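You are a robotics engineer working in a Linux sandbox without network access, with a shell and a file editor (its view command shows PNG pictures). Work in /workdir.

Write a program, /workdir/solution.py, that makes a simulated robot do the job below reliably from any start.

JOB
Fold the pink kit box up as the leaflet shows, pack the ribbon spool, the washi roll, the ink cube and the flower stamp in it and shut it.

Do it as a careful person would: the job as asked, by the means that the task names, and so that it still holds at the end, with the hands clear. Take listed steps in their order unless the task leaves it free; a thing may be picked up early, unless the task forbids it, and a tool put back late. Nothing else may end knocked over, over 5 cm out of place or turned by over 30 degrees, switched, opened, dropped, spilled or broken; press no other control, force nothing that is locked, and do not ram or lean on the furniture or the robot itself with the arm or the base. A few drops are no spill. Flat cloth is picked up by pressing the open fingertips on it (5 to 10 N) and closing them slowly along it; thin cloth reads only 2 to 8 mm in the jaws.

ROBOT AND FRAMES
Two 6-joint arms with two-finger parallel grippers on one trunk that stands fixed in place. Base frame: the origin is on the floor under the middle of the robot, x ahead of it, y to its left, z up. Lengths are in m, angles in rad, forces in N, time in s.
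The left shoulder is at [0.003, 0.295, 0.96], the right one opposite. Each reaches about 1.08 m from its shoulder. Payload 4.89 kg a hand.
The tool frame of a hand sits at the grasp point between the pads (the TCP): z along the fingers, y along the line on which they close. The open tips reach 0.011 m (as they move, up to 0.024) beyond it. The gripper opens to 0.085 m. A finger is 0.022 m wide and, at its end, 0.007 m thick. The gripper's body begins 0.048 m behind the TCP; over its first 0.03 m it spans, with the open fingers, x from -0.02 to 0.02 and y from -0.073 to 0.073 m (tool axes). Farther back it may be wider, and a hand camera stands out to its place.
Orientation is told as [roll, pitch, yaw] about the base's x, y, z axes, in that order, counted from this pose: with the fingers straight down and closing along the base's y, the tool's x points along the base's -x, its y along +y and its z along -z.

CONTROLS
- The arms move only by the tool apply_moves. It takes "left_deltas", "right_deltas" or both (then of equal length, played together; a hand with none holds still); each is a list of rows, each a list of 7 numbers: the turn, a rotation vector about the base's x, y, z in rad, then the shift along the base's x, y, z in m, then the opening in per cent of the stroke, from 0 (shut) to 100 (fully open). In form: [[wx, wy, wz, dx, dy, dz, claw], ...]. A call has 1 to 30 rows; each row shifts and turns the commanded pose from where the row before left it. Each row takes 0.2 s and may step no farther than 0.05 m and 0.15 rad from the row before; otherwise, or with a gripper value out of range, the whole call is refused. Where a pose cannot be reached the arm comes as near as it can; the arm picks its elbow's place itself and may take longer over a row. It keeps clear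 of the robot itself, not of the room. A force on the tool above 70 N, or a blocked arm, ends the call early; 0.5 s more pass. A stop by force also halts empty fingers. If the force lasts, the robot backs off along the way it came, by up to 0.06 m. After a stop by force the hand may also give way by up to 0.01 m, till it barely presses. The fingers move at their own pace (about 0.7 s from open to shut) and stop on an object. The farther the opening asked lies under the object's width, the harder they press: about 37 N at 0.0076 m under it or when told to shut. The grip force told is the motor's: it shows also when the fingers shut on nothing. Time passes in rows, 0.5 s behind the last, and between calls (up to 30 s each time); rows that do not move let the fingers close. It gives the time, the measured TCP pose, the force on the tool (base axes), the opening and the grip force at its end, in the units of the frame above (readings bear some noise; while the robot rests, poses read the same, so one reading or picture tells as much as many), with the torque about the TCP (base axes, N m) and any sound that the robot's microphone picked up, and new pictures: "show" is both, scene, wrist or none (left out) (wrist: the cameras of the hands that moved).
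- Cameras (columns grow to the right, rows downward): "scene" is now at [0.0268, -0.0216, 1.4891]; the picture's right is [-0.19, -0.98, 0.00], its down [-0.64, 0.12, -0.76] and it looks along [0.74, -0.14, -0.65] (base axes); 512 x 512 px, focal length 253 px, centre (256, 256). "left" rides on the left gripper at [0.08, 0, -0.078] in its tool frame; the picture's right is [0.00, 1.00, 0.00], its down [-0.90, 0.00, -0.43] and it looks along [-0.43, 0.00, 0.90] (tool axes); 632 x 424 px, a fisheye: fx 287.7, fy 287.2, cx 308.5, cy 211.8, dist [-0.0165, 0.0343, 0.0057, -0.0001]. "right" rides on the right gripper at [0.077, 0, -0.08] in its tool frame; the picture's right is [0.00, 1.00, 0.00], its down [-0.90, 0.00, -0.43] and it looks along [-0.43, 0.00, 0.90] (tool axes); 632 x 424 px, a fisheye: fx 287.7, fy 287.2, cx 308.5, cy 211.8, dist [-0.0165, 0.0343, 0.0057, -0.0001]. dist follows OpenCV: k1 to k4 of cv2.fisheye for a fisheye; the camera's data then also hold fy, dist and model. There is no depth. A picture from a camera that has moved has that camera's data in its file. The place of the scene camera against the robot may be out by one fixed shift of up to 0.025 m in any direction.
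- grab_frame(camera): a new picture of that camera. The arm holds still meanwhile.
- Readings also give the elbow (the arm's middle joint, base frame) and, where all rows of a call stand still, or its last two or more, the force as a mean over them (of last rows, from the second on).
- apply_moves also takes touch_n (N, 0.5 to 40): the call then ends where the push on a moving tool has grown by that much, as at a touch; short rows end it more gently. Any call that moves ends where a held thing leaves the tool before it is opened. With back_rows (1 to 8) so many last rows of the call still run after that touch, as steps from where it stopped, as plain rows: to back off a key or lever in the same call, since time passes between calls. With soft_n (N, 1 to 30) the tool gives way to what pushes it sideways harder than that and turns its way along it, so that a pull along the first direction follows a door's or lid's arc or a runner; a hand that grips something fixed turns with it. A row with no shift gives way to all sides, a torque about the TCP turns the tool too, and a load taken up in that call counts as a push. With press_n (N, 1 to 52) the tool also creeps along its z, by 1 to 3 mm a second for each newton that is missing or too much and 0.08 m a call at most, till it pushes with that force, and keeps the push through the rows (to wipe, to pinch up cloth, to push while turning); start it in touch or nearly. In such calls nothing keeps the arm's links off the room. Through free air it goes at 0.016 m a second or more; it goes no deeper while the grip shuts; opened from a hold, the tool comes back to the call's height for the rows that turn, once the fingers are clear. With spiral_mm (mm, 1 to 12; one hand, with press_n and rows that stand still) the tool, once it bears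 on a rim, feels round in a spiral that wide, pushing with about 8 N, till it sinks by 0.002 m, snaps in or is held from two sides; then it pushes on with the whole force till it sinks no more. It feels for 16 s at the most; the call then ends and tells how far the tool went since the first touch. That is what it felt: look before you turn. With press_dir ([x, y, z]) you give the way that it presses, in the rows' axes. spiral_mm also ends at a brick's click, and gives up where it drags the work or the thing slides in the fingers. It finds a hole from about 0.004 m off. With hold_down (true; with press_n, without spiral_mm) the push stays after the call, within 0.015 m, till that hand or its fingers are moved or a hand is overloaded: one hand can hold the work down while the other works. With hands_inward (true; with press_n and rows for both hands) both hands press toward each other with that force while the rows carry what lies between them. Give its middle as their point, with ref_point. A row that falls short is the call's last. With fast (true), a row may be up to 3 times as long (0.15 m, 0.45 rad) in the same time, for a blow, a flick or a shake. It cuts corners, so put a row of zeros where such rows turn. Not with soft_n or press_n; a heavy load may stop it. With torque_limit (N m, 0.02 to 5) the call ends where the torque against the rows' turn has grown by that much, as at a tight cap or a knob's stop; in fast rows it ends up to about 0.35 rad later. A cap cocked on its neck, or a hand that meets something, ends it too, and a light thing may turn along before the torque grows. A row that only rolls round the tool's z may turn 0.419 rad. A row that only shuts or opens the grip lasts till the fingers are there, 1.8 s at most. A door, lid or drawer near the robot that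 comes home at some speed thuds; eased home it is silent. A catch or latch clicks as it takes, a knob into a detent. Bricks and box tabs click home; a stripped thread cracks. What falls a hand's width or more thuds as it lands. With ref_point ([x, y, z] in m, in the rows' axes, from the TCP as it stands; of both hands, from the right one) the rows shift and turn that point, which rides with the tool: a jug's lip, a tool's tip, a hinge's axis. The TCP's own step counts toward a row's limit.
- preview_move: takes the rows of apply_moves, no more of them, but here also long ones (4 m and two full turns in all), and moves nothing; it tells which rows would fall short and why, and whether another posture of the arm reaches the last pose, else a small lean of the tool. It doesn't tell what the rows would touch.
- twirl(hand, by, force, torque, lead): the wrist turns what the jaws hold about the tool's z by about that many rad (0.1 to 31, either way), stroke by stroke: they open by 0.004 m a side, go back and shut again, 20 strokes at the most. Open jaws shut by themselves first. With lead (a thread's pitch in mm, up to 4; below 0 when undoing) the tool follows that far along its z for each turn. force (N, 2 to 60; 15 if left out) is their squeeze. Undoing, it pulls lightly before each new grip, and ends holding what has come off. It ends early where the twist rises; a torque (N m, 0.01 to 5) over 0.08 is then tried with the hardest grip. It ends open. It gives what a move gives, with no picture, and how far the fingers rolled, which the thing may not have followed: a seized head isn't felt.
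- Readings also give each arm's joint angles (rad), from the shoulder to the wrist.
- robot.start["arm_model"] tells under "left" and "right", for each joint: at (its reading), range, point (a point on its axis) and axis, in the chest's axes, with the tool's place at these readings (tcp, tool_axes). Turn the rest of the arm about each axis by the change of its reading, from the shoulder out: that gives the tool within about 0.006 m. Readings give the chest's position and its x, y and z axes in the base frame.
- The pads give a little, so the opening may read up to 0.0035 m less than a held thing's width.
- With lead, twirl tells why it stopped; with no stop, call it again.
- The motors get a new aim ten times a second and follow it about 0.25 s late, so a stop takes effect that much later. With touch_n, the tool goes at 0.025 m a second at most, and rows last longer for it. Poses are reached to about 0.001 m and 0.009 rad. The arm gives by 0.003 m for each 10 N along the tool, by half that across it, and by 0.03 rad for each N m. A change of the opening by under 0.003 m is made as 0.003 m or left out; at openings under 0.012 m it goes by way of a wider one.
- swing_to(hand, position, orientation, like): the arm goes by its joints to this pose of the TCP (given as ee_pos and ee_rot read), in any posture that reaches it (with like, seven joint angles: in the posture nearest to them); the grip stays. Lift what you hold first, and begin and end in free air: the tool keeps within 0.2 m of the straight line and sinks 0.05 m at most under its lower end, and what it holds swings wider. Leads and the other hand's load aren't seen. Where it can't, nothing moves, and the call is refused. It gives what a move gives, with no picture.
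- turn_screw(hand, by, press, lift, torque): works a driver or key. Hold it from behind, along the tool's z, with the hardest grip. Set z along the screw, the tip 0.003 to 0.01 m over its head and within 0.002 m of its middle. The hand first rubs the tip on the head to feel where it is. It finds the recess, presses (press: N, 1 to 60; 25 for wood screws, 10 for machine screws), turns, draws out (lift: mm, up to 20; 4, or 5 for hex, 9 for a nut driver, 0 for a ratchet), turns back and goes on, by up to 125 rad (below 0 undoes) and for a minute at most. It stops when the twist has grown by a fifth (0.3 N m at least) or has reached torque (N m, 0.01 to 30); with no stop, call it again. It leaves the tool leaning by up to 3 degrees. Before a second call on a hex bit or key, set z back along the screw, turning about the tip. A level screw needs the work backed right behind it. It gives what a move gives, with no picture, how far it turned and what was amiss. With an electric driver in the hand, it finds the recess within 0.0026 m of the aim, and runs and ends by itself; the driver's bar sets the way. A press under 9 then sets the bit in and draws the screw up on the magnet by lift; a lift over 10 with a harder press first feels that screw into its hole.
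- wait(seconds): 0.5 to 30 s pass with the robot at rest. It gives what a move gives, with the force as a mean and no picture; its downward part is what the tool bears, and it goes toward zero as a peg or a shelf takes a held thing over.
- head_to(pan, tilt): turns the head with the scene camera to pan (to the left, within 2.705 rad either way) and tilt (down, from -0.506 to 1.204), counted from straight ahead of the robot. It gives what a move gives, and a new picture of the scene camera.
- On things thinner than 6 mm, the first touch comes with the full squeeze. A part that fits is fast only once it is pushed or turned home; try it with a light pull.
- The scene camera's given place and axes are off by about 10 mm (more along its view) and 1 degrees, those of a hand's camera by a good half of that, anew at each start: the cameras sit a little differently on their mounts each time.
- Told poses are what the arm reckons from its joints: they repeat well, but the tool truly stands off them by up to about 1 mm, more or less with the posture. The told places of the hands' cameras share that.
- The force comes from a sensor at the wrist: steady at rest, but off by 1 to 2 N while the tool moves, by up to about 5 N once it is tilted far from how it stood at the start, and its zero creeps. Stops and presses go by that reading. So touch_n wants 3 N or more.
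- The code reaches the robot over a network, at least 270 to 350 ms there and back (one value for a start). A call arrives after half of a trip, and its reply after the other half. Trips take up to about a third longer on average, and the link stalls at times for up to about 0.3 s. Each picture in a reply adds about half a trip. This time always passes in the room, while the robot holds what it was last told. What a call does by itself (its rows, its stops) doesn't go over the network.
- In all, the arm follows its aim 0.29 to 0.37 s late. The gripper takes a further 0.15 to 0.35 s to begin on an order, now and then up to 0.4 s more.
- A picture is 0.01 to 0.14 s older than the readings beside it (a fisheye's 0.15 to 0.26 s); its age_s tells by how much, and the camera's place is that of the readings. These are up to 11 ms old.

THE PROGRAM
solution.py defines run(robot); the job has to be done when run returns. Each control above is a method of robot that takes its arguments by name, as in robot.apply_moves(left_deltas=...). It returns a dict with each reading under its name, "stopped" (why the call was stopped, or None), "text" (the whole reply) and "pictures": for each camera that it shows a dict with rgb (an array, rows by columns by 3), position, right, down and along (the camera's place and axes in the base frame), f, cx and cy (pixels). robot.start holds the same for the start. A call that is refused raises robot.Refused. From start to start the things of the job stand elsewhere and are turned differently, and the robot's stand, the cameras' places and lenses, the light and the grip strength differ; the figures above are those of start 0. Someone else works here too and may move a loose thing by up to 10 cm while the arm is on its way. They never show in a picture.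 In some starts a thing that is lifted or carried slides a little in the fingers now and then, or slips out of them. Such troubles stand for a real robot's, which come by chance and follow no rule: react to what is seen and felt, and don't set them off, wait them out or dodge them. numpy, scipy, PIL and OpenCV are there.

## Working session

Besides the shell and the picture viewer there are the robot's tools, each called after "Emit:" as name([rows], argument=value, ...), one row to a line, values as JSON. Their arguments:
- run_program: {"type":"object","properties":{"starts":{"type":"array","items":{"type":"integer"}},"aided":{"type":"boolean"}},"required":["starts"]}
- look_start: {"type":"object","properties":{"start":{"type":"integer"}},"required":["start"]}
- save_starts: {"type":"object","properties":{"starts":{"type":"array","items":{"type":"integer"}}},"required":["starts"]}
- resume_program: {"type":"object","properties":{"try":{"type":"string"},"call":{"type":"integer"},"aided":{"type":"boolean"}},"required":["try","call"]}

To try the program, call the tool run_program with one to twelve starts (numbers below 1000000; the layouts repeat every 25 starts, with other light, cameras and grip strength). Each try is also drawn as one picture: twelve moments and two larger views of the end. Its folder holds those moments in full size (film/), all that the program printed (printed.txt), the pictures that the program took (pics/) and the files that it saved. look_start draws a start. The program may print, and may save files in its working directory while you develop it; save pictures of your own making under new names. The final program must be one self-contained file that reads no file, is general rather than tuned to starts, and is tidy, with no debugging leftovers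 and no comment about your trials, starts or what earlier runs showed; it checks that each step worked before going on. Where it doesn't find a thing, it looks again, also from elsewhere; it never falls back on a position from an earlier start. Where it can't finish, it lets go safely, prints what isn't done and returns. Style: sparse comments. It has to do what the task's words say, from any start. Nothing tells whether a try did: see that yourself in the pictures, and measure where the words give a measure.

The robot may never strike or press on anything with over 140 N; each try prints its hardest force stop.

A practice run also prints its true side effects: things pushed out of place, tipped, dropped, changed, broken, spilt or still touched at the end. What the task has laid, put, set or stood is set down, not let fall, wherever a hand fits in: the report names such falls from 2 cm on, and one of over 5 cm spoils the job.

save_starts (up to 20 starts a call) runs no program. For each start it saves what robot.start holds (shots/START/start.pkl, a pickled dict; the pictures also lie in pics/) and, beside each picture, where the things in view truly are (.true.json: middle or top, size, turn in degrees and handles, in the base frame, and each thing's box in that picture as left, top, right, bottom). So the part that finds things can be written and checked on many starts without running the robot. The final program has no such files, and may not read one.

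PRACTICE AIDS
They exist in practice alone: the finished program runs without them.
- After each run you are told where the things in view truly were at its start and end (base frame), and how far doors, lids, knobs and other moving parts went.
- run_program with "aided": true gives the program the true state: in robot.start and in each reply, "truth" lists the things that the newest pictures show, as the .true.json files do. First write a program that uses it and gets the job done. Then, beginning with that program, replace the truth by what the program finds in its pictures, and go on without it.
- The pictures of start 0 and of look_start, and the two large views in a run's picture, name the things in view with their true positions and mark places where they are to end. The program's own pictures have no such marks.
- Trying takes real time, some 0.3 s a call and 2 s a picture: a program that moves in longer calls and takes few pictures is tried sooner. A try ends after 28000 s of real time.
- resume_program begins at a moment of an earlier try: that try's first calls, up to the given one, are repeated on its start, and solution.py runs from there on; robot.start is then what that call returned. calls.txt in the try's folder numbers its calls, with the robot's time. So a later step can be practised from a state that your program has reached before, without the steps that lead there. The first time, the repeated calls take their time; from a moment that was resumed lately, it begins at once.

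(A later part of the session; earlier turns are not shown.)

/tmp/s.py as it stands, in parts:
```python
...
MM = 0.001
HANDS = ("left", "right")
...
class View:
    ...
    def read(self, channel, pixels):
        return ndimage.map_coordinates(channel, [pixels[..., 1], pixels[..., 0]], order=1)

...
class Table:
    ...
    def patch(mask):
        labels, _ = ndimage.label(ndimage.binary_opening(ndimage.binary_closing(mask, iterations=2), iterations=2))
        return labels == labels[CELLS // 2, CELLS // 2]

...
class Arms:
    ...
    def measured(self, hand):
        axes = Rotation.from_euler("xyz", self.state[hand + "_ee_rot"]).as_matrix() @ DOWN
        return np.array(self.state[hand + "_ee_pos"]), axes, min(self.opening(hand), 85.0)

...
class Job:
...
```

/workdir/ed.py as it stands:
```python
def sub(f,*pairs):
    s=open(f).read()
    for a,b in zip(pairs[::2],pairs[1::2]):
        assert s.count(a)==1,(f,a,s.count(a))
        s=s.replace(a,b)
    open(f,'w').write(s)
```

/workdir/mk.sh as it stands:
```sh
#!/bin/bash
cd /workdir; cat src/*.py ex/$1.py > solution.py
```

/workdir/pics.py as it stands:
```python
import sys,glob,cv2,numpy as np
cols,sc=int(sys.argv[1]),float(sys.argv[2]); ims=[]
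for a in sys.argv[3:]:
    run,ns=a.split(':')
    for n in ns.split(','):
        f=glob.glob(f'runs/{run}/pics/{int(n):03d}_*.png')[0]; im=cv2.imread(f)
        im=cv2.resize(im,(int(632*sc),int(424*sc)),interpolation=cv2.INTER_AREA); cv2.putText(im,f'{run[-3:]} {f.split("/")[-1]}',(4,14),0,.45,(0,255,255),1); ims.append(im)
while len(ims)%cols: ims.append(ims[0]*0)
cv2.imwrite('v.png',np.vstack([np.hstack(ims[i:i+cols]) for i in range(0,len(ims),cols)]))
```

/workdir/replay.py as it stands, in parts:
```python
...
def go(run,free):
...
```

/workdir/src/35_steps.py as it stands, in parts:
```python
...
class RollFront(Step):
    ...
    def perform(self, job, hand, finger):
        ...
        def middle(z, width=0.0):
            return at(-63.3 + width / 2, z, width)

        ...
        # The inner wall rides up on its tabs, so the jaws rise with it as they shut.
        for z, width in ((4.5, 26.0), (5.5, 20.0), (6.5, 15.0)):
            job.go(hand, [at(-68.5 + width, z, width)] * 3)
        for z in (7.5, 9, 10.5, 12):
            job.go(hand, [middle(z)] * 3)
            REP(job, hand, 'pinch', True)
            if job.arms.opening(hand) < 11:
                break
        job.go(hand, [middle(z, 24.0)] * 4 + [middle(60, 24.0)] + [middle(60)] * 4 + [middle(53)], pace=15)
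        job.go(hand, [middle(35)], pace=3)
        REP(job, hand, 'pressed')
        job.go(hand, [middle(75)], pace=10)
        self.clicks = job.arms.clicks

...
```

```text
truly, at the start (base frame, m): pink kit box middle [0.798, -0.074, 0.741], turned 26.0 degrees; ribbon spool middle [0.883, -0.41, 0.754], turned -138.0 degrees; pink kit box inside top [0.797, -0.072, 0.743], turned 26.0 degrees; washi roll middle [0.824, -0.458, 0.752], turned -138.0 degrees; ink cube middle [0.828, -0.343, 0.754], turned -143.0 degrees; flower stamp middle [0.771, -0.39, 0.754], turned -143.0 degrees; pink kit box left lid wing middle [0.633, 0.044, 0.741], turned to 0.0 degrees (shut 90.0, open 0.0); pink kit box left back ear middle [0.664, -0.04, 0.741], turned to 0.0 degrees (shut 90.0, open 0.0); pink kit box lid flap middle [0.683, 0.157, 0.741], turned to -0.0 degrees (shut 90.0, open 0.0); pink kit box lid middle [0.72, 0.084, 0.741], turned to -0.0 degrees (shut 90.0, open 0.0); pink kit box back wall middle [0.758, 0.008, 0.741], turned to -0.0 degrees (shut 90.0, open 0.0); pink kit box left side middle [0.704, -0.121, 0.741], turned to -0.0 degrees (shut 90.0, open 0.0); pink kit box right lid wing middle [0.803, 0.129, 0.741], turned to 0.0 degrees (shut 90.0, open 0.0); pink kit box right back ear middle [0.852, 0.054, 0.741], turned to 0.0 degrees (shut 90.0, open 0.0)
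truly, at the end (base frame, m): pink kit box inside top [0.737, -0.019, 0.743], turned -13.0 degrees; pink kit box wall top middle [0.722, -0.082, 0.79], turned to 89.3 degrees (shut 90.0, open 0.0); pink kit box front wall middle [0.722, -0.085, 0.766], turned to 89.4 degrees (shut 90.0, open 0.0); pink kit box inner wall middle [0.723, -0.079, 0.766], turned to 89.9 degrees (shut 90.0, open 0.0); pink kit box lid flap middle [0.724, -0.074, 0.77], turned to 87.2 degrees (shut 90.0, open 0.0); pink kit box left lid wing middle [0.662, 0.001, 0.772], turned to 91.2 degrees (shut 90.0, open 0.0); pink kit box left side middle [0.657, -0.002, 0.766], turned to 89.5 degrees (shut 90.0, open 0.0); pink kit box back wall middle [0.751, 0.046, 0.766], turned to 87.3 degrees (shut 90.0, open 0.0); goods tray middle [0.823, -0.4, 0.746], turned -140.0 degrees; pink kit box lid middle [0.738, -0.013, 0.79], turned to 92.4 degrees (shut 90.0, open 0.0)
truly, parts that move: pink kit box left lid wing turns from 90 (shut) to 0 (open) degrees: 0 at the start, 0 to 154.6 on the way, 91.2 at the end; pink kit box left back ear turns from 90 (shut) to 0 (open) degrees: 0 at the start, -4.4 to 147.5 on the way, 89.4 at the end; pink kit box lid flap turns from 90 (shut) to 0 (open) degrees: -0 at the start, -0 to 129.9 on the way, 87.2 at the end; pink kit box lid turns from 90 (shut) to 0 (open) degrees: -0 at the start, -0.1 to 92.6 on the way, 92.4 at the end; pink kit box back wall turns from 90 (shut) to 0 (open) degrees: -0 at the start, -7.5 to 90.5 on the way, 87.3 at the end; pink kit box left side turns from 90 (shut) to 0 (open) degrees: -0 at the start, -0 to 136.6 on the way, 89.5 at the end; pink kit box right lid wing turns from 90 (shut) to 0 (open) degrees: 0 at the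 start, 0 to 153.2 on the way, 90.3 at the end; pink kit box right back ear turns from 90 (shut) to 0 (open) degrees: 0 at the start, -3.6 to 147.3 on the way, 89.4 at the end

start 604: the program ran to its end; ended at 888 s after 299 calls; force stops 0; side effects: none; picture: runs/043_start604/film.png
truly, at the start (base frame, m): pink kit box middle [0.754, 0.279, 0.742], turned -53.0 degrees; ribbon spool middle [0.984, 0.021, 0.754], turned -150.0 degrees; pink kit box inside top [0.756, 0.28, 0.743], turned -53.0 degrees; washi roll middle [0.916, -0.013, 0.752], turned -150.0 degrees; ink cube middle [0.945, 0.098, 0.754], turned -156.0 degrees; flower stamp middle [0.879, 0.064, 0.754], turned -156.0 degrees; pink kit box left front ear middle [0.617, 0.307, 0.742], turned to -0.0 degrees (shut 90.0, open 0.0); pink kit box left side middle [0.69, 0.363, 0.742], turned to -0.0 degrees (shut 90.0, open 0.0); pink kit box left back ear middle [0.762, 0.417, 0.742], turned to 0.0 degrees (shut 90.0, open 0.0); pink kit box front wall middle [0.682, 0.224, 0.742], turned to -0.0 degrees (shut 90.0, open 0.0); pink kit box wall top middle [0.66, 0.207, 0.742], turned to -0.0 degrees (shut 90.0, open 0.0); pink kit box inner wall middle [0.639, 0.191, 0.742], turned to 0.0 degrees (shut 90.0, open 0.0); pink kit box back wall middle [0.826, 0.334, 0.742], turned to 0.1 degrees (shut 90.0, open 0.0); pink kit box left lid wing middle [0.839, 0.463, 0.742], turned to -0.0 degrees (shut 90.0, open 0.0); pink kit box lid middle [0.894, 0.386, 0.742], turned to 0.3 degrees (shut 90.0, open 0.0); pink kit box right front ear middle [0.745, 0.139, 0.742], turned to -0.0 degrees (shut 90.0, open 0.0)
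truly, at the end (base frame, m): pink kit box inside top [0.693, 0.253, 0.743], turned 22.0 degrees; pink kit box back wall middle [0.668, 0.314, 0.766], turned to 87.3 degrees (shut 90.0, open 0.0); muslin middle [0.529, 0.743, 0.76], its own corners [[0.459, 0.688, 0.746], [0.498, 0.685, 0.741], [0.627, 0.756, 0.742], [0.483, 0.805, 0.741]], 25% lying open; pink kit box lid middle [0.691, 0.258, 0.79], turned to 92.5 degrees (shut 90.0, open 0.0); pink kit box left lid wing middle [0.622, 0.226, 0.772], turned to 91.5 degrees (shut 90.0, open 0.0); pink kit box left side middle [0.618, 0.22, 0.766], turned to 89.8 degrees (shut 90.0, open 0.0); pink kit box right lid wing middle [0.763, 0.285, 0.772], turned to 89.7 degrees (shut 90.0, open 0.0); pink kit box right side middle [0.769, 0.283, 0.766], turned to 89.5 degrees (shut 90.0, open 0.0); leaflet middle [0.683, 0.849, 0.873], turned -45.0 degrees; pink kit box wall top middle [0.718, 0.193, 0.79], turned to 89.4 degrees (shut 90.0, open 0.0); pink kit box lid flap middle [0.715, 0.2, 0.77], turned to 87.1 degrees (shut 90.0, open 0.0); pink kit box inner wall middle [0.717, 0.196, 0.766], turned to 89.8 degrees (shut 90.0, open 0.0); pink kit box front wall middle [0.719, 0.19, 0.766], turned to 89.4 degrees (shut 90.0, open 0.0)
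truly, parts that move: pink kit box left front ear turns from 90 (shut) to 0 (open) degrees: -0 at the start, -8.4 to 148.2 on the way, 89.6 at the end; pink kit box left side turns from 90 (shut) to 0 (open) degrees: -0 at the start, -0 to 138.5 on the way, 89.8 at the end; pink kit box left back ear turns from 90 (shut) to 0 (open) degrees: 0 at the start, -8.3 to 147.2 on the way, 89.4 at the end; pink kit box front wall turns from 90 (shut) to 0 (open) degrees: -0 at the start, -0.2 to 91.4 on the way, 89.4 at the end; pink kit box wall top turns from 90 (shut) to 0 (open) degrees: -0 at the start, -0 to 98.8 on the way, 89.4 at the end; pink kit box inner wall turns from 90 (shut) to 0 (open) degrees: 0 at the start, 0 to 107.6 on the way, 89.8 at the end; pink kit box back wall turns from 90 (shut) to 0 (open) degrees: 0.1 at the start, -0.1 to 90.5 on the way, 87.3 at the end; pink kit box left lid wing turns from 90 (shut) to 0 (open) degrees: -0 at the start, -0 to 154.9 on the way, 91.5 at the end

start 605: the program ran to its end; ended at 580 s after 210 calls; force stops 0; side effects: none; picture: runs/043_start605/film.png
truly, at the start (base frame, m): pink kit box middle [0.772, -0.118, 0.741], turned 23.0 degrees; ribbon spool middle [0.919, -0.426, 0.754], turned -173.0 degrees; pink kit box inside top [0.771, -0.116, 0.743], turned 23.0 degrees; washi roll middle [0.843, -0.433, 0.752], turned -173.0 degrees; ink cube middle [0.911, -0.34, 0.754], turned -178.0 degrees; flower stamp middle [0.838, -0.347, 0.754], turned -178.0 degrees; pink kit box left lid wing middle [0.614, 0.009, 0.741], turned to 0.0 degrees (shut 90.0, open 0.0); pink kit box left back ear middle [0.639, -0.077, 0.741], turned to 0.0 degrees (shut 90.0, open 0.0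); pink kit box lid middle [0.702, 0.044, 0.741], turned to -0.0 degrees (shut 90.0, open 0.0); pink kit box lid flap middle [0.67, 0.118, 0.741], turned to 0.0 degrees (shut 90.0, open 0.0); pink kit box back wall middle [0.736, -0.034, 0.741], turned to -0.0 degrees (shut 90.0, open 0.0); pink kit box left side middle [0.675, -0.16, 0.741], turned to -0.0 degrees (shut 90.0, open 0.0); pink kit box right lid wing middle [0.788, 0.084, 0.741], turned to 0.0 degrees (shut 90.0, open 0.0); pink kit box right back ear middle [0.833, 0.007, 0.741], turned to 0.0 degrees (shut 90.0, open 0.0); pink kit box left front ear middle [0.712, -0.244, 0.741], turned to -0.0 degrees (shut 90.0, open 0.0); pink kit box right side middle [0.869, -0.076, 0.741], turned to -0.0 degrees (shut 90.0, open 0.0)
truly, at the end (base frame, m): pink kit box middle [0.731, 0.004, 0.741], turned 0.0 degrees; ribbon spool middle [0.919, -0.426, 0.754], turned -173.0 degrees; pink kit box inside top [0.731, 0.006, 0.743], turned 0.0 degrees; washi roll middle [0.843, -0.433, 0.752], turned -173.0 degrees; ink cube middle [0.911, -0.34, 0.754], turned -178.0 degrees; flower stamp middle [0.838, -0.347, 0.754], turned -178.0 degrees; pink kit box left lid wing middle [0.635, 0.183, 0.742], turned to 0.2 degrees (shut 90.0, open 0.0); pink kit box lid flap middle [0.729, 0.262, 0.742], turned to 0.0 degrees (shut 90.0, open 0.0); pink kit box lid middle [0.73, 0.181, 0.742], turned to -0.5 degrees (shut 90.0, open 0.0); pink kit box left back ear middle [0.672, 0.068, 0.77], turned to 88.6 degrees (shut 90.0, open 0.0); pink kit box left front ear middle [0.675, -0.059, 0.77], turned to 89.7 degrees (shut 90.0, open 0.0); pink kit box wall top middle [0.732, -0.092, 0.783], turned to 32.7 degrees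 (shut 90.0, open 0.0); pink kit box inner wall middle [0.732, -0.071, 0.795], turned to 72.2 degrees (shut 90.0, open 0.0); pink kit box front wall middle [0.732, -0.077, 0.76], turned to 51.6 degrees (shut 90.0, open 0.0); pink kit box back wall middle [0.73, 0.095, 0.742], turned to 0.4 degrees (shut 90.0, open 0.0); pink kit box left side middle [0.646, 0.004, 0.765], turned to 80.6 degrees (shut 90.0, open 0.0)
truly, parts that move: pink kit box left lid wing turns from 90 (shut) to 0 (open) degrees: 0 at the start, 0 to 0.3 on the way, 0.2 at the end; pink kit box left back ear turns from 90 (shut) to 0 (open) degrees: 0 at the start, -3.9 to 151.4 on the way, 88.6 at the end; pink kit box lid turns from 90 (shut) to 0 (open) degrees: -0 at the start, -0.5 to 5.7 on the way, -0.5 at the end; pink kit box lid flap turns from 90 (shut) to 0 (open) degrees: 0 at the start, 0 to 0.1 on the way, 0 at the end; pink kit box back wall turns from 90 (shut) to 0 (open) degrees: -0 at the start, -7.3 to 1.7 on the way, 0.4 at the end; pink kit box left side turns from 90 (shut) to 0 (open) degrees: -0 at the start, -0 to 136.4 on the way, 80.6 at the end; pink kit box right lid wing turns from 90 (shut) to 0 (open) degrees: 0 at the start, 0 to 0.3 on the way, 0.3 at the end; pink kit box right back ear turns from 90 (shut) to 0 (open) degrees: 0 at the start, -1.1 to 147.3 on the way, 86.1 at the end
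Stopped: it went wrong time and again. Not done: roll the front wall over and lock its tabs; fold the back wall; fold a wing of the lid; fold a wing of the lid; fold the lid's flap; stand the box upright; pack the goods; tuck the flap in and shut the lid.

start 606: the program ran to its end; ended at 857 s after 304 calls; force stops 0; side effects: none; picture: runs/043_start606/film.png
truly, at the start (base frame, m): pink kit box middle [0.765, -0.106, 0.741], turned -47.0 degrees; ribbon spool middle [0.739, -0.364, 0.754], turned -72.0 degrees; pink kit box inside top [0.766, -0.105, 0.743], turned -47.0 degrees; washi roll middle [0.759, -0.437, 0.752], turned -72.0 degrees; ink cube middle [0.656, -0.387, 0.754], turned -77.0 degrees; flower stamp middle [0.676, -0.458, 0.754], turned -77.0 degrees; pink kit box left front ear middle [0.626, -0.092, 0.741], turned to -0.0 degrees (shut 90.0, open 0.0); pink kit box left side middle [0.693, -0.029, 0.741], turned to -0.0 degrees (shut 90.0, open 0.0); pink kit box left back ear middle [0.759, 0.033, 0.741], turned to 0.0 degrees (shut 90.0, open 0.0); pink kit box front wall middle [0.699, -0.168, 0.741], turned to -0.0 degrees (shut 90.0, open 0.0); pink kit box wall top middle [0.679, -0.186, 0.741], turned to -0.0 degrees (shut 90.0, open 0.0); pink kit box inner wall middle [0.659, -0.205, 0.741], turned to 0.0 degrees (shut 90.0, open 0.0); pink kit box back wall middle [0.831, -0.044, 0.741], turned to -0.0 degrees (shut 90.0, open 0.0); pink kit box left lid wing middle [0.831, 0.086, 0.741], turned to 0.0 degrees (shut 90.0, open 0.0); goods tray middle [0.708, -0.412, 0.746], turned -74.0 degrees; pink kit box right front ear middle [0.77, -0.246, 0.741], turned to -0.0 degrees (shut 90.0, open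 0.0)
truly, at the end (base frame, m): pink kit box inside top [0.672, -0.104, 0.743], turned -24.0 degrees; pink kit box wall top middle [0.645, -0.164, 0.79], turned to 90.0 degrees (shut 90.0, open 0.0); goods tray middle [0.708, -0.412, 0.746], turned -74.0 degrees; pink kit box front wall middle [0.644, -0.167, 0.766], turned to 89.4 degrees (shut 90.0, open 0.0); pink kit box inner wall middle [0.647, -0.16, 0.766], turned to 89.1 degrees (shut 90.0, open 0.0); pink kit box lid flap middle [0.648, -0.156, 0.77], turned to 87.1 degrees (shut 90.0, open 0.0); pink kit box lid middle [0.674, -0.099, 0.79], turned to 92.5 degrees (shut 90.0, open 0.0); pink kit box left lid wing middle [0.602, -0.071, 0.772], turned to 88.7 degrees (shut 90.0, open 0.0); pink kit box left side middle [0.596, -0.073, 0.766], turned to 90.1 degrees (shut 90.0, open 0.0); pink kit box right side middle [0.746, -0.139, 0.766], turned to 89.5 degrees (shut 90.0, open 0.0); pink kit box back wall middle [0.698, -0.044, 0.766], turned to 87.3 degrees (shut 90.0, open 0.0)
truly, parts that move: pink kit box left front ear turns from 90 (shut) to 0 (open) degrees: -0 at the start, -8.7 to 148.3 on the way, 89.6 at the end; pink kit box left side turns from 90 (shut) to 0 (open) degrees: -0 at the start, -0 to 138.7 on the way, 90.1 at the end; pink kit box left back ear turns from 90 (shut) to 0 (open) degrees: 0 at the start, -8.7 to 145.8 on the way, 89.4 at the end; pink kit box front wall turns from 90 (shut) to 0 (open) degrees: -0 at the start, -1.6 to 91.2 on the way, 89.4 at the end; pink kit box wall top turns from 90 (shut) to 0 (open) degrees: -0 at the start, -0.3 to 98.6 on the way, 90 at the end; pink kit box inner wall turns from 90 (shut) to 0 (open) degrees: 0 at the start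, 0 to 109.3 on the way, 89.1 at the end; pink kit box back wall turns from 90 (shut) to 0 (open) degrees: -0 at the start, -0.2 to 90.5 on the way, 87.3 at the end; pink kit box left lid wing turns from 90 (shut) to 0 (open) degrees: 0 at the start, 0 to 150.4 on the way, 88.7 at the end

start 607: the program ran to its end; ended at 919 s after 308 calls; force stops 0; side effects: none; picture: runs/043_start607/film.png
truly, at the start (base frame, m): pink kit box middle [0.639, 0.4, 0.741], turned 23.0 degrees; ribbon spool middle [0.925, 0.182, 0.754], turned -136.0 degrees; pink kit box inside top [0.638, 0.402, 0.743], turned 23.0 degrees; washi roll middle [0.868, 0.131, 0.752], turned -136.0 degrees; ink cube middle [0.867, 0.246, 0.754], turned -141.0 degrees; flower stamp middle [0.812, 0.197, 0.754], turned -141.0 degrees; pink kit box left back ear middle [0.507, 0.443, 0.741], turned to 0.0 degrees (shut 90.0, open 0.0); pink kit box left lid wing middle [0.483, 0.53, 0.741], turned to 0.0 degrees (shut 90.0, open 0.0); pink kit box left side middle [0.541, 0.36, 0.741], turned to -0.0 degrees (shut 90.0, open 0.0); pink kit box back wall middle [0.604, 0.484, 0.741], turned to -0.0 degrees (shut 90.0, open 0.0); pink kit box lid middle [0.571, 0.563, 0.741], turned to -0.0 degrees (shut 90.0, open 0.0); pink kit box left front ear middle [0.577, 0.275, 0.741], turned to -0.0 degrees (shut 90.0, open 0.0); pink kit box lid flap middle [0.54, 0.638, 0.741], turned to 0.0 degrees (shut 90.0, open 0.0); pink kit box front wall middle [0.674, 0.316, 0.741], turned to -0.0 degrees (shut 90.0, open 0.0); pink kit box right lid wing middle [0.658, 0.602, 0.741], turned to 0.0 degrees (shut 90.0, open 0.0); pink kit box right back ear middle [0.702, 0.524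, 0.741], turned to 0.0 degrees (shut 90.0, open 0.0)
truly, at the end (base frame, m): pink kit box inside top [0.657, 0.29, 0.743], turned 33.0 degrees; pink kit box back wall middle [0.621, 0.345, 0.766], turned to 87.3 degrees (shut 90.0, open 0.0); muslin middle [0.458, 0.813, 0.76], its own corners [[0.389, 0.758, 0.746], [0.427, 0.756, 0.741], [0.556, 0.827, 0.742], [0.412, 0.876, 0.741]], 25% lying open; pink kit box lid middle [0.654, 0.294, 0.79], turned to 92.2 degrees (shut 90.0, open 0.0); pink kit box left lid wing middle [0.591, 0.25, 0.772], turned to 92.4 degrees (shut 90.0, open 0.0); pink kit box right side middle [0.726, 0.333, 0.766], turned to 89.5 degrees (shut 90.0, open 0.0); pink kit box left side middle [0.589, 0.244, 0.766], turned to 89.7 degrees (shut 90.0, open 0.0); door middle [0.546, -0.546, 0.999], turned to 0.0 degrees (shut 0.0, open 100.0); leaflet middle [0.622, 0.932, 0.873], turned -45.0 degrees; pink kit box wall top middle [0.692, 0.235, 0.789], turned to 92.1 degrees (shut 90.0, open 0.0); pink kit box lid flap middle [0.688, 0.242, 0.771], turned to 87.3 degrees (shut 90.0, open 0.0); pink kit box inner wall middle [0.69, 0.238, 0.766], turned to 87.0 degrees (shut 90.0, open 0.0); pink kit box front wall middle [0.694, 0.232, 0.766], turned to 89.4 degrees (shut 90.0, open 0.0); pink baby t-shirt middle [0.887, 0.657, 0.77], its own corners (two of the hem, then the upper outer ends) [[0.869, 0.589, 0.742], [0.883, 0.633, 0.741], [0.975, 0.676, 0.744], [0.792, 0.691, 0.741]], the middle of its top edge [0.908, 0.741, 0.749], 24% lying open
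truly, parts that move: pink kit box left back ear turns from 90 (shut) to 0 (open) degrees: 0 at the start, -12.9 to 147.4 on the way, 89.4 at the end; pink kit box left lid wing turns from 90 (shut) to 0 (open) degrees: 0 at the start, 0 to 156.4 on the way, 92.4 at the end; pink kit box left side turns from 90 (shut) to 0 (open) degrees: -0 at the start, -0 to 140.7 on the way, 89.7 at the end; pink kit box back wall turns from 90 (shut) to 0 (open) degrees: -0 at the start, -0.6 to 90.5 on the way, 87.3 at the end; pink kit box lid turns from 90 (shut) to 0 (open) degrees: -0 at the start, -0.1 to 92.4 on the way, 92.2 at the end; pink kit box left front ear turns from 90 (shut) to 0 (open) degrees: -0 at the start, -12.9 to 149.3 on the way, 89.6 at the end; pink kit box lid flap turns from 90 (shut) to 0 (open) degrees: 0 at the start, 0 to 131.1 on the way, 87.3 at the end; pink kit box front wall turns from 90 (shut) to 0 (open) degrees: -0 at the start, -1.6 to 91.4 on the way, 89.4 at the end

start 608: the program ran to its end; ended at 855 s after 301 calls; force stops 0; side effects: none; picture: runs/043_start608/film.png
truly, at the start (base frame, m): pink kit box middle [0.832, -0.053, 0.741], turned -168.0 degrees; ribbon spool middle [0.89, -0.495, 0.754], turned 177.0 degrees; pink kit box inside top [0.832, -0.055, 0.743], turned -168.0 degrees; washi roll middle [0.814, -0.487, 0.752], turned 177.0 degrees; ink cube middle [0.899, -0.409, 0.754], turned 171.0 degrees; flower stamp middle [0.826, -0.402, 0.754], turned 171.0 degrees; pink kit box right front ear middle [0.709, 0.015, 0.741], turned to -0.0 degrees (shut 90.0, open 0.0); pink kit box right side middle [0.728, -0.075, 0.741], turned to -0.0 degrees (shut 90.0, open 0.0); pink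 kit box right back ear middle [0.748, -0.163, 0.741], turned to 0.0 degrees (shut 90.0, open 0.0); pink kit box wall top middle [0.807, 0.062, 0.741], turned to -0.0 degrees (shut 90.0, open 0.0); pink kit box front wall middle [0.813, 0.036, 0.741], turned to -0.0 degrees (shut 90.0, open 0.0); pink kit box inner wall middle [0.801, 0.089, 0.741], turned to 0.0 degrees (shut 90.0, open 0.0); pink kit box back wall middle [0.851, -0.142, 0.741], turned to -0.0 degrees (shut 90.0, open 0.0)
truly, at the end (base frame, m): pink kit box middle [0.673, 0.004, 0.741], turned -154.0 degrees; pink kit box wall top middle [0.645, 0.061, 0.789], turned to 90.8 degrees (shut 90.0, open 0.0); pink kit box right back ear middle [0.651, -0.077, 0.766], turned to 89.4 degrees (shut 90.0, open 0.0); pink kit box right lid wing middle [0.605, -0.034, 0.772], turned to 90.5 degrees (shut 90.0, open 0.0); pink kit box front wall middle [0.643, 0.064, 0.766], turned to 89.4 degrees (shut 90.0, open 0.0); pink kit box right side middle [0.599, -0.032, 0.766], turned to 89.5 degrees (shut 90.0, open 0.0); pink kit box inner wall middle [0.647, 0.058, 0.766], turned to 88.3 degrees (shut 90.0, open 0.0); pink kit box lid flap middle [0.648, 0.054, 0.77], turned to 86.9 degrees (shut 90.0, open 0.0); pink kit box back wall middle [0.702, -0.057, 0.766], turned to 87.4 degrees (shut 90.0, open 0.0); pink kit box lid middle [0.676, -0.002, 0.789], turned to 92.6 degrees (shut 90.0, open 0.0); pink kit box left lid wing middle [0.743, 0.034, 0.772], turned to 91.0 degrees (shut 90.0, open 0.0); pink kit box left side middle [0.746, 0.04, 0.766], turned to 89.8 degrees (shut 90.0, open 0.0); pink kit box left back ear middle [0.75, -0.029, 0.766], turned to 89.4 degrees (shut 90.0, open 0.0)
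truly, parts that move: pink kit box right front ear turns from 90 (shut) to 0 (open) degrees: -0 at the start, -10.4 to 148.1 on the way, 89.6 at the end; pink kit box right side turns from 90 (shut) to 0 (open) degrees: -0 at the start, -0 to 139.5 on the way, 89.5 at the end; pink kit box right back ear turns from 90 (shut) to 0 (open) degrees: 0 at the start, -10.3 to 148.3 on the way, 89.4 at the end; pink kit box wall top turns from 90 (shut) to 0 (open) degrees: -0 at the start, -0 to 98.5 on the way, 90.8 at the end; pink kit box front wall turns from 90 (shut) to 0 (open) degrees: -0 at the start, -0 to 91.5 on the way, 89.4 at the end; pink kit box inner wall turns from 90 (shut) to 0 (open) degrees: 0 at the start, 0 to 107.4 on the way, 88.3 at the end; pink kit box back wall turns from 90 (shut) to 0 (open) degrees: -0 at the start, -1.3 to 90.5 on the way, 87.4 at the end; pink kit box right lid wing turns from 90 (shut) to 0 (open) degrees: 0 at the start, 0 to 153.4 on the way, 90.5 at the end

start 609: the program ran to its end; ended at 879 s after 302 calls; force stops 0; side effects: none; picture: runs/043_start609/film.png
truly, at the start (base frame, m): pink kit box middle [0.721, -0.096, 0.741], turned -16.0 degrees; ribbon spool middle [0.916, -0.493, 0.754], turned 177.0 degrees; pink kit box inside top [0.721, -0.095, 0.743], turned -16.0 degrees; washi roll middle [0.841, -0.486, 0.752], turned 177.0 degrees; ink cube middle [0.925, -0.407, 0.754], turned 172.0 degrees; flower stamp middle [0.851, -0.4, 0.754], turned 172.0 degrees; pink kit box left back ear middle [0.643, 0.019, 0.741], turned to 0.0 degrees (shut 90.0, open 0.0); pink kit box left lid wing middle [0.677, 0.102, 0.741], turned to 0.0 degrees (shut 90.0, open 0.0);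 pink kit box back wall middle [0.745, -0.009, 0.741], turned to -0.0 degrees (shut 90.0, open 0.0); pink kit box left side middle [0.619, -0.068, 0.741], turned to -0.0 degrees (shut 90.0, open 0.0); pink kit box lid middle [0.768, 0.074, 0.741], turned to -0.0 degrees (shut 90.0, open 0.0); pink kit box lid flap middle [0.79, 0.152, 0.741], turned to 0.0 degrees (shut 90.0, open 0.0); pink kit box right lid wing middle [0.86, 0.051, 0.741], turned to 0.0 degrees (shut 90.0, open 0.0); pink kit box left front ear middle [0.594, -0.157, 0.741], turned to -0.0 degrees (shut 90.0, open 0.0); pink kit box right back ear middle [0.847, -0.038, 0.741], turned to 0.0 degrees (shut 90.0, open 0.0); pink kit box front wall middle [0.697, -0.184, 0.741], turned to -0.0 degrees (shut 90.0, open 0.0)
truly, at the end (base frame, m): pink kit box inside top [0.726, -0.099, 0.743], turned -16.0 degrees; pink kit box wall top middle [0.708, -0.162, 0.789], turned to 90.7 degrees (shut 90.0, open 0.0); pink kit box front wall middle [0.708, -0.165, 0.766], turned to 89.4 degrees (shut 90.0, open 0.0); pink kit box lid flap middle [0.711, -0.154, 0.771], turned to 87.4 degrees (shut 90.0, open 0.0); pink kit box inner wall middle [0.709, -0.158, 0.766], turned to 88.4 degrees (shut 90.0, open 0.0); pink kit box left side middle [0.647, -0.079, 0.766], turned to 89.7 degrees (shut 90.0, open 0.0); pink kit box left lid wing middle [0.653, -0.076, 0.772], turned to 91.2 degrees (shut 90.0, open 0.0); pink kit box lid middle [0.727, -0.094, 0.79], turned to 92.2 degrees (shut 90.0, open 0.0); pink kit box right side middle [0.804, -0.122, 0.766], turned to 89.5 degrees (shut 90.0, open 0.0); pink kit box back wall middle [0.743, -0.035, 0.766], turned to 87.3 degrees (shut 90.0, open 0.0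); goods tray middle [0.883, -0.446, 0.746], turned 174.0 degrees
truly, parts that move: pink kit box left back ear turns from 90 (shut) to 0 (open) degrees: 0 at the start, -12.5 to 145.6 on the way, 89.4 at the end; pink kit box left lid wing turns from 90 (shut) to 0 (open) degrees: 0 at the start, 0 to 154.1 on the way, 91.2 at the end; pink kit box back wall turns from 90 (shut) to 0 (open) degrees: -0 at the start, -0.1 to 90.5 on the way, 87.3 at the end; pink kit box left side turns from 90 (shut) to 0 (open) degrees: -0 at the start, -0 to 140.5 on the way, 89.7 at the end; pink kit box lid turns from 90 (shut) to 0 (open) degrees: -0 at the start, -0.1 to 92.2 on the way, 92.2 at the end; pink kit box lid flap turns from 90 (shut) to 0 (open) degrees: 0 at the start, 0 to 131.1 on the way, 87.4 at the end; pink kit box right lid wing turns from 90 (shut) to 0 (open) degrees: 0 at the start, 0 to 151.1 on the way, 89.1 at the end; pink kit box left front ear turns from 90 (shut) to 0 (open) degrees: -0 at the start, -12.5 to 149 on the way, 89.6 at the end

start 610: the program ran to its end; ended at 857 s after 299 calls; force stops 0; side effects: none; picture: runs/043_start610/film.png
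truly, at the start (base frame, m): pink kit box middle [0.774, -0.039, 0.741], turned 6.0 degrees; ribbon spool middle [0.708, -0.409, 0.754], turned 121.0 degrees; pink kit box inside top [0.774, -0.038, 0.743], turned 6.0 degrees; washi roll middle [0.672, -0.342, 0.752], turned 121.0 degrees; ink cube middle [0.784, -0.368, 0.754], turned 116.0 degrees; flower stamp middle [0.749, -0.303, 0.754], turned 116.0 degrees; goods tray middle [0.728, -0.355, 0.746], turned 118.0 degrees; pink kit box left back ear middle [0.66, 0.04, 0.741], turned to 0.0 degrees (shut 90.0, open 0.0); pink kit box left lid wing middle [0.662, 0.129, 0.741], turned to 0.0 degrees (shut 90.0, open 0.0); pink kit box left side middle [0.669, -0.05, 0.741], turned to -0.0 degrees (shut 90.0, open 0.0); pink kit box left front ear middle [0.678, -0.142, 0.741], turned to -0.0 degrees (shut 90.0, open 0.0); pink kit box back wall middle [0.765, 0.051, 0.741], turned to -0.0 degrees (shut 90.0, open 0.0); pink kit box lid middle [0.757, 0.136, 0.741], turned to -0.0 degrees (shut 90.0, open 0.0); pink kit box lid flap middle [0.749, 0.216, 0.741], turned to 0.0 degrees (shut 90.0, open 0.0); pink kit box inner wall middle [0.788, -0.184, 0.741], turned to 0.0 degrees (shut 90.0, open 0.0); pink kit box front wall middle [0.783, -0.13, 0.741], turned to -0.0 degrees (shut 90.0, open 0.0)
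truly, at the end (base frame, m): pink kit box inside top [0.691, -0.007, 0.743], turned -13.0 degrees; pink kit box wall top middle [0.676, -0.07, 0.789], turned to 91.1 degrees (shut 90.0, open 0.0); goods tray middle [0.726, -0.355, 0.746], turned 117.0 degrees; pink kit box front wall middle [0.675, -0.073, 0.766], turned to 89.4 degrees (shut 90.0, open 0.0); pink kit box inner wall middle [0.677, -0.066, 0.766], turned to 88.0 degrees (shut 90.0, open 0.0); pink kit box lid flap middle [0.678, -0.062, 0.77], turned to 87.0 degrees (shut 90.0, open 0.0); pink kit box left lid wing middle [0.616, 0.013, 0.772], turned to 90.0 degrees (shut 90.0, open 0.0); pink kit box left side middle [0.611, 0.01, 0.766], turned to 89.8 degrees (shut 90.0, open 0.0); pink kit box back wall middle [0.706, 0.058, 0.766], turned to 87.3 degrees (shut 90.0, open 0.0); pink kit box lid middle [0.692, -0.001, 0.79], turned to 92.6 degrees (shut 90.0, open 0.0); pink kit box right side middle [0.77, -0.027, 0.766], turned to 89.5 degrees (shut 90.0, open 0.0)
truly, parts that move: pink kit box left back ear turns from 90 (shut) to 0 (open) degrees: 0 at the start, -11.2 to 147.4 on the way, 89.4 at the end; pink kit box left lid wing turns from 90 (shut) to 0 (open) degrees: 0 at the start, 0 to 152.1 on the way, 90 at the end; pink kit box left side turns from 90 (shut) to 0 (open) degrees: -0 at the start, -0 to 139.9 on the way, 89.8 at the end; pink kit box left front ear turns from 90 (shut) to 0 (open) degrees: -0 at the start, -11.2 to 148.9 on the way, 89.6 at the end; pink kit box back wall turns from 90 (shut) to 0 (open) degrees: -0 at the start, -3.4 to 90.5 on the way, 87.3 at the end; pink kit box lid turns from 90 (shut) to 0 (open) degrees: -0 at the start, -0.2 to 92.7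 on the way, 92.6 at the end; pink kit box lid flap turns from 90 (shut) to 0 (open) degrees: 0 at the start, 0 to 129.6 on the way, 87 at the end; pink kit box inner wall turns from 90 (shut) to 0 (open) degrees: 0 at the start, 0 to 107.2 on the way, 88 at the end

start 611: the program ran to its end; ended at 904 s after 311 calls; force stops 0; side effects: none; picture: runs/043_start611/film.png
truly, at the start (base frame, m): pink kit box middle [0.816, -0.057, 0.741], turned 9.0 degrees; ribbon spool middle [0.731, -0.533, 0.754], turned 139.0 degrees; pink kit box inside top [0.815, -0.055, 0.743], turned 9.0 degrees; washi roll middle [0.676, -0.481, 0.752], turned 139.0 degrees; ink cube middle [0.79, -0.471, 0.754], turned 134.0 degrees; flower stamp middle [0.737, -0.42, 0.754], turned 134.0 degrees; pink kit box left back ear middle [0.697, 0.016, 0.741], turned to 0.0 degrees (shut 90.0, open 0.0); pink kit box left side middle [0.711, -0.073, 0.741], turned to -0.0 degrees (shut 90.0, open 0.0); pink kit box left lid wing middle [0.694, 0.105, 0.741], turned to 0.0 degrees (shut 90.0, open 0.0); pink kit box left front ear middle [0.726, -0.165, 0.741], turned to -0.0 degrees (shut 90.0, open 0.0); pink kit box back wall middle [0.801, 0.033, 0.741], turned to -0.0 degrees (shut 90.0, open 0.0); pink kit box lid middle [0.788, 0.117, 0.741], turned to -0.0 degrees (shut 90.0, open 0.0); goods tray middle [0.733, -0.476, 0.746], turned 136.0 degrees; pink kit box front wall middle [0.83, -0.146, 0.741], turned to -0.0 degrees (shut 90.0, open 0.0); pink kit box lid flap middle [0.775, 0.197, 0.741], turned to 0.0 degrees (shut 90.0, open 0.0); pink kit box wall top middle [0.834, -0.173, 0.741], turned to -0.0 degrees (shut 90.0, open 0.0)
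truly, at the end (base frame, m): pink kit box inside top [0.69, 0.001, 0.743], turned -12.0 degrees; pink kit box wall top middle [0.677, -0.062, 0.789], turned to 90.7 degrees (shut 90.0, open 0.0); pink kit box left lid wing middle [0.616, 0.02, 0.772], turned to 91.8 degrees (shut 90.0, open 0.0); pink kit box front wall middle [0.676, -0.066, 0.766], turned to 89.4 degrees (shut 90.0, open 0.0); pink kit box left side middle [0.61, 0.017, 0.766], turned to 89.8 degrees (shut 90.0, open 0.0); pink kit box inner wall middle [0.678, -0.059, 0.766], turned to 88.4 degrees (shut 90.0, open 0.0); pink kit box lid flap middle [0.679, -0.054, 0.77], turned to 87.2 degrees (shut 90.0, open 0.0); pink kit box back wall middle [0.704, 0.066, 0.766], turned to 87.3 degrees (shut 90.0, open 0.0); pink kit box lid middle [0.692, 0.007, 0.79], turned to 92.4 degrees (shut 90.0, open 0.0); goods tray middle [0.733, -0.476, 0.746], turned 136.0 degrees; pink kit box right side middle [0.77, -0.017, 0.766], turned to 89.5 degrees (shut 90.0, open 0.0)
truly, parts that move: pink kit box left back ear turns from 90 (shut) to 0 (open) degrees: 0 at the start, -11.9 to 146.1 on the way, 89.4 at the end; pink kit box left side turns from 90 (shut) to 0 (open) degrees: -0 at the start, -0 to 140.2 on the way, 89.8 at the end; pink kit box left lid wing turns from 90 (shut) to 0 (open) degrees: 0 at the start, 0 to 155.4 on the way, 91.8 at the end; pink kit box left front ear turns from 90 (shut) to 0 (open) degrees: -0 at the start, -11.9 to 151.5 on the way, 89.6 at the end; pink kit box back wall turns from 90 (shut) to 0 (open) degrees: -0 at the start, -7 to 90.5 on the way, 87.3 at the end; pink kit box lid turns from 90 (shut) to 0 (open) degrees: -0 at the start, -0.3 to 92.6 on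 the way, 92.4 at the end; pink kit box front wall turns from 90 (shut) to 0 (open) degrees: -0 at the start, -1.2 to 91.4 on the way, 89.4 at the end; pink kit box lid flap turns from 90 (shut) to 0 (open) degrees: 0 at the start, 0 to 128.6 on the way, 87.2 at the end
```

```bash
cd /workdir; sed -n '135,210p' runs/043_start605/calls.txt | awk '{printf "%s:%s:%s ", $1,$2,substr($4,1,1)}'; echo; ls runs/043_start605/pics/*.png | tail -18 | xargs -n1 basename | tr '\n' ' '; ls runs/043_start605/; cat replay.py | head -50; ./mk.sh none; python3 replay.py 043_start605 >/dev/null 2>&1; grep -n -A60 "lift the front" /tmp/rp_043_start605/log.txt | cut -c1-200
```

```text
135:403.0:a 136:404.5:a 137:406.0:a 138:407.5:a 139:409.4:a 140:410.9:a 141:413.0:a 142:415.1:a 143:417.2:a 144:419.4:a 145:421.6:a 146:423.1:a 147:428.4:a 148:430.7:a 149:432.6:a 150:434.6:a 151:434.9:g 152:438.4:a 153:443.6:a 154:446.5:a 155:447.6:a 156:449.7:a 157:452.2:a 158:453.3:a 159:454.8:a 160:456.8:a 161:457.9:a 162:460.0:a 163:464.7:a 164:467.0:a 165:468.9:a 166:470.8:a 167:471.1:g 168:474.9:a 169:480.0:a 170:482.3:a 171:484.4:a 172:485.9:a 173:488.0:a 174:489.5:a 175:491.0:a 176:495.7:a 177:498.0:a 178:499.9:a 179:501.8:a 180:502.1:g 181:505.7:a 182:510.8:a 183:514.6:a 184:515.9:a 185:518.0:a 186:519.5:a 187:522.4:a 188:523.9:a 189:525.5:a 190:531.0:a 191:533.3:a 192:536.1:a 193:538.0:a 194:538.3:g 195:541.9:a 196:547.2:a 197:549.5:a 198:551.6:a 199:553.1:a 200:554.6:a 201:556.1:a 202:557.7:a 203:563.8:a 204:566.1:a 205:568.1:a 206:570.0:a 207:570.3:g 208:573.2:a 209:576.5:a 210:580.0:a 
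093_left.png 096_left.png 105_right.png 114_right.png 118_right.png 121_right.png 129_left.png 138_left.png 143_left.png 149_left.png 151_left.png 154_left.png 166_right.png 188_right.png 205_right.png 219_right.png 235_right.png 249_right.png calls.txt
film
film.png
pics
printed.txt
solution.py
"""replay.py [free] RUN_startS...: the dev build on a run's saved pictures (in order), moves by the kinematic stand-in.
With `free`, only the survey uses pictures."""
import sys,os,glob,pickle,numpy as np
sys.path.insert(0,'/workdir'); import cam,fake
class Done(BaseException): pass
def go(run,free):
    n=int(run.split('start')[1]); d=f'/tmp/rp_{run}'; os.makedirs(d,exist_ok=True); os.chdir(d)
    G={}; exec(compile(open('/workdir/solution.py').read(),'solution.py','exec'),G)
    r=fake.Fake(n,G); Job=G['Job']
    files=[f for f in sorted(glob.glob(f'/workdir/runs/{run}/pics/*.png')) if '/000_' not in f]
    real={k:getattr(Job,k) for k in ('survey','picture','locate','sight','confirm')}
    fake.patch(G,r,n); faked={k:getattr(Job,k) for k in real}
    for k,v in real.items(): setattr(Job,k,v)
    def picture(job,c):
        if not files: G['LOG']('END of pictures'); raise Done
        f=files.pop(0); p=cam.load(f); p['position']=np.array(p['position']); G['NCALL'][0]=int(f.split('/')[-1][:3])
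        name=f.split('_')[-1][:-4]
        if name!=c:
            G['LOG']('DIVERGED',f,c)
            if not fake.within('Job.survey'): raise Done
        elif c!='scene' and np.linalg.norm(job.arms.aim[c][0]+job.arms.aim[c][1]@G['CAMERA']-p['position'])>0.02 and not fake.within('Job.survey'): G['LOG']('ELSEWHERE',f[-14:])
        return G['View'](name,p,job.mounts,job.tints[name])
    def feel(job,hand): job.box.place[2]=0.74
    def survey(job):
        r.job=job; real['survey'](job)
        if free:
            T=fake.truth(n)
            job.items=[G['Item'](g,T[g.name]['centre'][:2]+[0.744+g.height/1000],np.radians(T[g.name]['yaw'])) for g in G['GOODS']]
            for k,v in faked.items(): setattr(Job,k,v)
    Job.picture,Job.feel_level,Job.survey=picture,feel,survey
    try: G['run'](r)
    except Done: pass
    return G
if __name__=='__main__':
    a=sys.argv[1:]; free=a[0]=='free'
    for run in a[free:]: go(run,free)
35:== t292 lift the front wall right 0.001 ((0, 45, 2.8), array([ 2.09,  0.42, -2.44]))
36-  #151 confirm left [0.732 0.002] 0.3  doubt 0.8 apart 1.7 discord 0.00 n122
37-  #154 confirm left [0.733 0.003] 0.3  doubt 1.2 apart 2.0 discord 0.05 n75
38-  #166 locate right [0.731 0.007] 0.2  doubt 0.8 discord 0.00 [ 0 55] n146 fit Ls=82 Rs=80 Lfe=86 Rfe=86 Lbe=86 Rbe=87 front=30 top=23 inner=1 | true None 
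39-   cpu 37.4
40-== t331 roll the front wall over and lock its tabs right 0.0079 ((0, 45, 2.8), array([ 2.09,  0.42, -2.44]))
41-  #188 locate right [0.732 0.005] 0.4  doubt 1.0 discord 0.05 [754 394 438 421  40  27  28 169] n140 fit Ls=82 Rs=80 Lfe=86 Rfe=86 Lbe=86 Rbe=85 front=48 top=56 inner=31 | true None 
42-   cpu 38.9
43-== t369 roll the front wall over and lock its tabs right 0.0079 ((0, 45, 2.8), array([ 2.09,  0.42, -2.44]))
44-  #205 locate right [0.731 0.005] 0.4  doubt 1.0 discord 0.05 [752 396 423 424  41  28  29 172] n145 fit Ls=82 Rs=80 Lfe=86 Rfe=86 Lbe=86 Rbe=85 front=48 top=56 inner=30 | true None 
45-   cpu 40.2
46-== t397 roll the front wall over and lock its tabs right 0.0079 ((0, 45, 2.8), array([ 2.09,  0.42, -2.44]))
47-  #219 locate right [0.732 0.005] 0.4  doubt 1.0 discord 0.05 [746 396 421 426  33  20  21 174] n152 fit Ls=82 Rs=80 Lfe=86 Rfe=86 Lbe=86 Rbe=85 front=48 top=56 inner=30 | true None 
48-   cpu 41.6
49-== t424 roll the front wall over and lock its tabs right 0.0079 ((0, 45, 2.8), array([ 2.09,  0.42, -2.44]))
50-  #235 locate right [0.731 0.005] 0.5  doubt 1.0 discord 0.04 [756 402 425 429  44  32  32 178] n151 fit Ls=82 Rs=80 Lfe=86 Rfe=86 Lbe=86 Rbe=85 front=48 top=56 inner=31 | true None 
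51-   cpu 42.8
52-== t451 roll the front wall over and lock its tabs right 0.0079 ((0, 45, 2.8), array([ 2.09,  0.42, -2.44]))
53-  #249 locate right [0.732 0.005] 0.4  doubt 1.0 discord 0.06 [758 388 421 412  42  29  30 161] n149 fit Ls=82 Rs=80 Lfe=86 Rfe=86 Lbe=86 Rbe=85 front=48 top=56 inner=30 | true None 
54-   cpu 44.2
55-Traceback (most recent call last):
56-  File "solution.py", line 1812, in run
57-    job.work()
58-    ~~~~~~~~^^
59-  File "solution.py", line 1785, in work
60-    raise Failed("it went wrong time and again")
61-Failed: it went wrong time and again
62-
63-END t488 calls 249 cpu 44 left 8 | 
```

```bash
cd /workdir; sed -n '112,150p' runs/043_start605/calls.txt | awk '{printf "%s:%s:%s ", $1,$2,substr($4,1,1)}'; echo; ls /tmp/rp_043_start605/; python3 pics.py 3 0.75 043_start605:166,188,249
```

```text
112:339.7:a 113:346.2:a 114:349.1:a 115:351.4:a 116:351.7:g 117:359.0:a 118:359.3:g 119:361.0:a 120:363.5:a 121:363.8:g 122:367.4:a 123:370.2:a 124:371.9:a 125:373.0:a 126:379.9:a 127:382.4:a 128:384.7:a 129:388.1:a 130:390.2:a 131:390.5:g 132:394.7:a 133:398.6:a 134:401.5:a 135:403.0:a 136:404.5:a 137:406.0:a 138:407.5:a 139:409.4:a 140:410.9:a 141:413.0:a 142:415.1:a 143:417.2:a 144:419.4:a 145:421.6:a 146:423.1:a 147:428.4:a 148:430.7:a 149:432.6:a 150:434.6:a 
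log.txt
```

View /workdir/v.png

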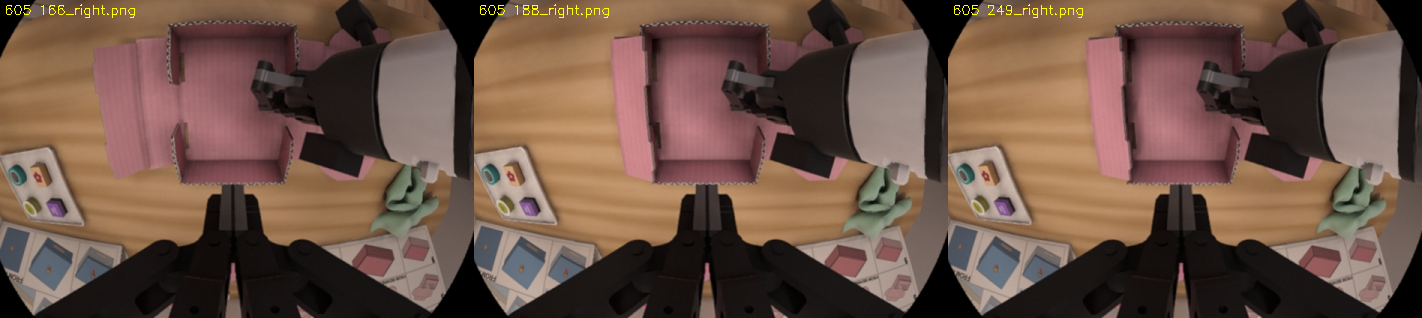

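```bash
cd /workdir; grep -n "CHECKPOINT" fake.py; sed -n 1,200p fake.py | grep -n "def \|class " 
```

```text
68:    G['REP']=lambda *a:None; G['CHECKPOINT']=lambda job:G['LOG']('   cpu %.1f'%G['_time'].process_time())
5:def truth(n):
10:def within(name):
16:class Fake:
17:    class Refused(Exception): pass
18:    def __init__(s,n,G):
21:    def apply_moves(s,left_deltas=None,right_deltas=None,show='none',**k):
45:    def wait(s,seconds): s.st['time']+=seconds; return dict(s.st)
46:    def grab_frame(s,camera): s.st['time']+=0.6; return dict(s.st,pictures={})
47:def patch(G,robot,n):
49:    def survey(job):
60:    def picture(job,c): job.arms.call('grab_frame',camera=c); return types.SimpleNamespace(name=c)
61:    def locate(job,view,strict): job.box=job.box.folded(job.outcomes[0]); job.outcomes=[{}]; return True
62:    def sight(job,view,item,span):
```

```bash
cd /workdir; python3 - <<'EOF'
import re
s=open('replay.py').read()
s=s.replace("    fake.patch(G,r,n);","    ck=G['CHECKPOINT']; fake.patch(G,r,n); G['CHECKPOINT']=ck;")
open('replay.py','w').write(s)
EOF
python3 replay.py 043_start605 >/dev/null 2>&1; ls /tmp/rp_043_start605/ | tr '\n' ' '; cp /tmp/rp_043_start605/ck_166.pkl runs/043_start605/ck_131.pkl; cp /tmp/rp_043_start605/ck_188.pkl runs/043_start605/ck_151.pkl
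cat > /tmp/e.py <<'EOF'
from ed import sub
sub('src/35_steps.py', '''        job.go(hand, [middle(z, 24.0)] * 4 + [middle(60, 24.0)] + [middle(60)] * 4 + [middle(53)], pace=15)
        job.go(hand, [middle(35)], pace=3)
        REP(job, hand, 'pressed')
''','''        job.go(hand, [middle(z, 24.0)] * 4 + [middle(60, 24.0)] + [middle(60)] * 4 + [middle(53)], pace=15)
        REP(job, hand, 'above', True)
        job.go(hand, [middle(35)], pace=3)
        REP(job, hand, 'pressed', True)
''')
EOF
PYTHONPATH=. python3 /tmp/e.py
cat > ex/j4.py <<'EOF'

RESUME[605]=('043',131)
class Done(BaseException): pass
_att=Job.attempt; N=[0]
def attempt(job, step, plan):
    if not N[0]:
        for h in HANDS:
            LOG(h, (job.arms.aim[h][0]-job.arms.measured(h)[0])/MM); job.arms.aim[h]=job.arms.measured(h)[:2]+(0.0,)
    r=_att(job, step, plan); LOG('done', r); N[0]+=1
    if r or N[0]>1: raise Done
    return r
Job.attempt=attempt
_r2=run
def run(robot):
    try: _r2(robot)
    except Done: pass
EOF
./mk.sh j4
```

```text
ck_035.pkl ck_059.pkl ck_075.pkl ck_089.pkl ck_105.pkl ck_114.pkl ck_129.pkl ck_138.pkl ck_149.pkl ck_166.pkl ck_188.pkl ck_205.pkl ck_219.pkl ck_235.pkl ck_249.pkl log.txt 
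```

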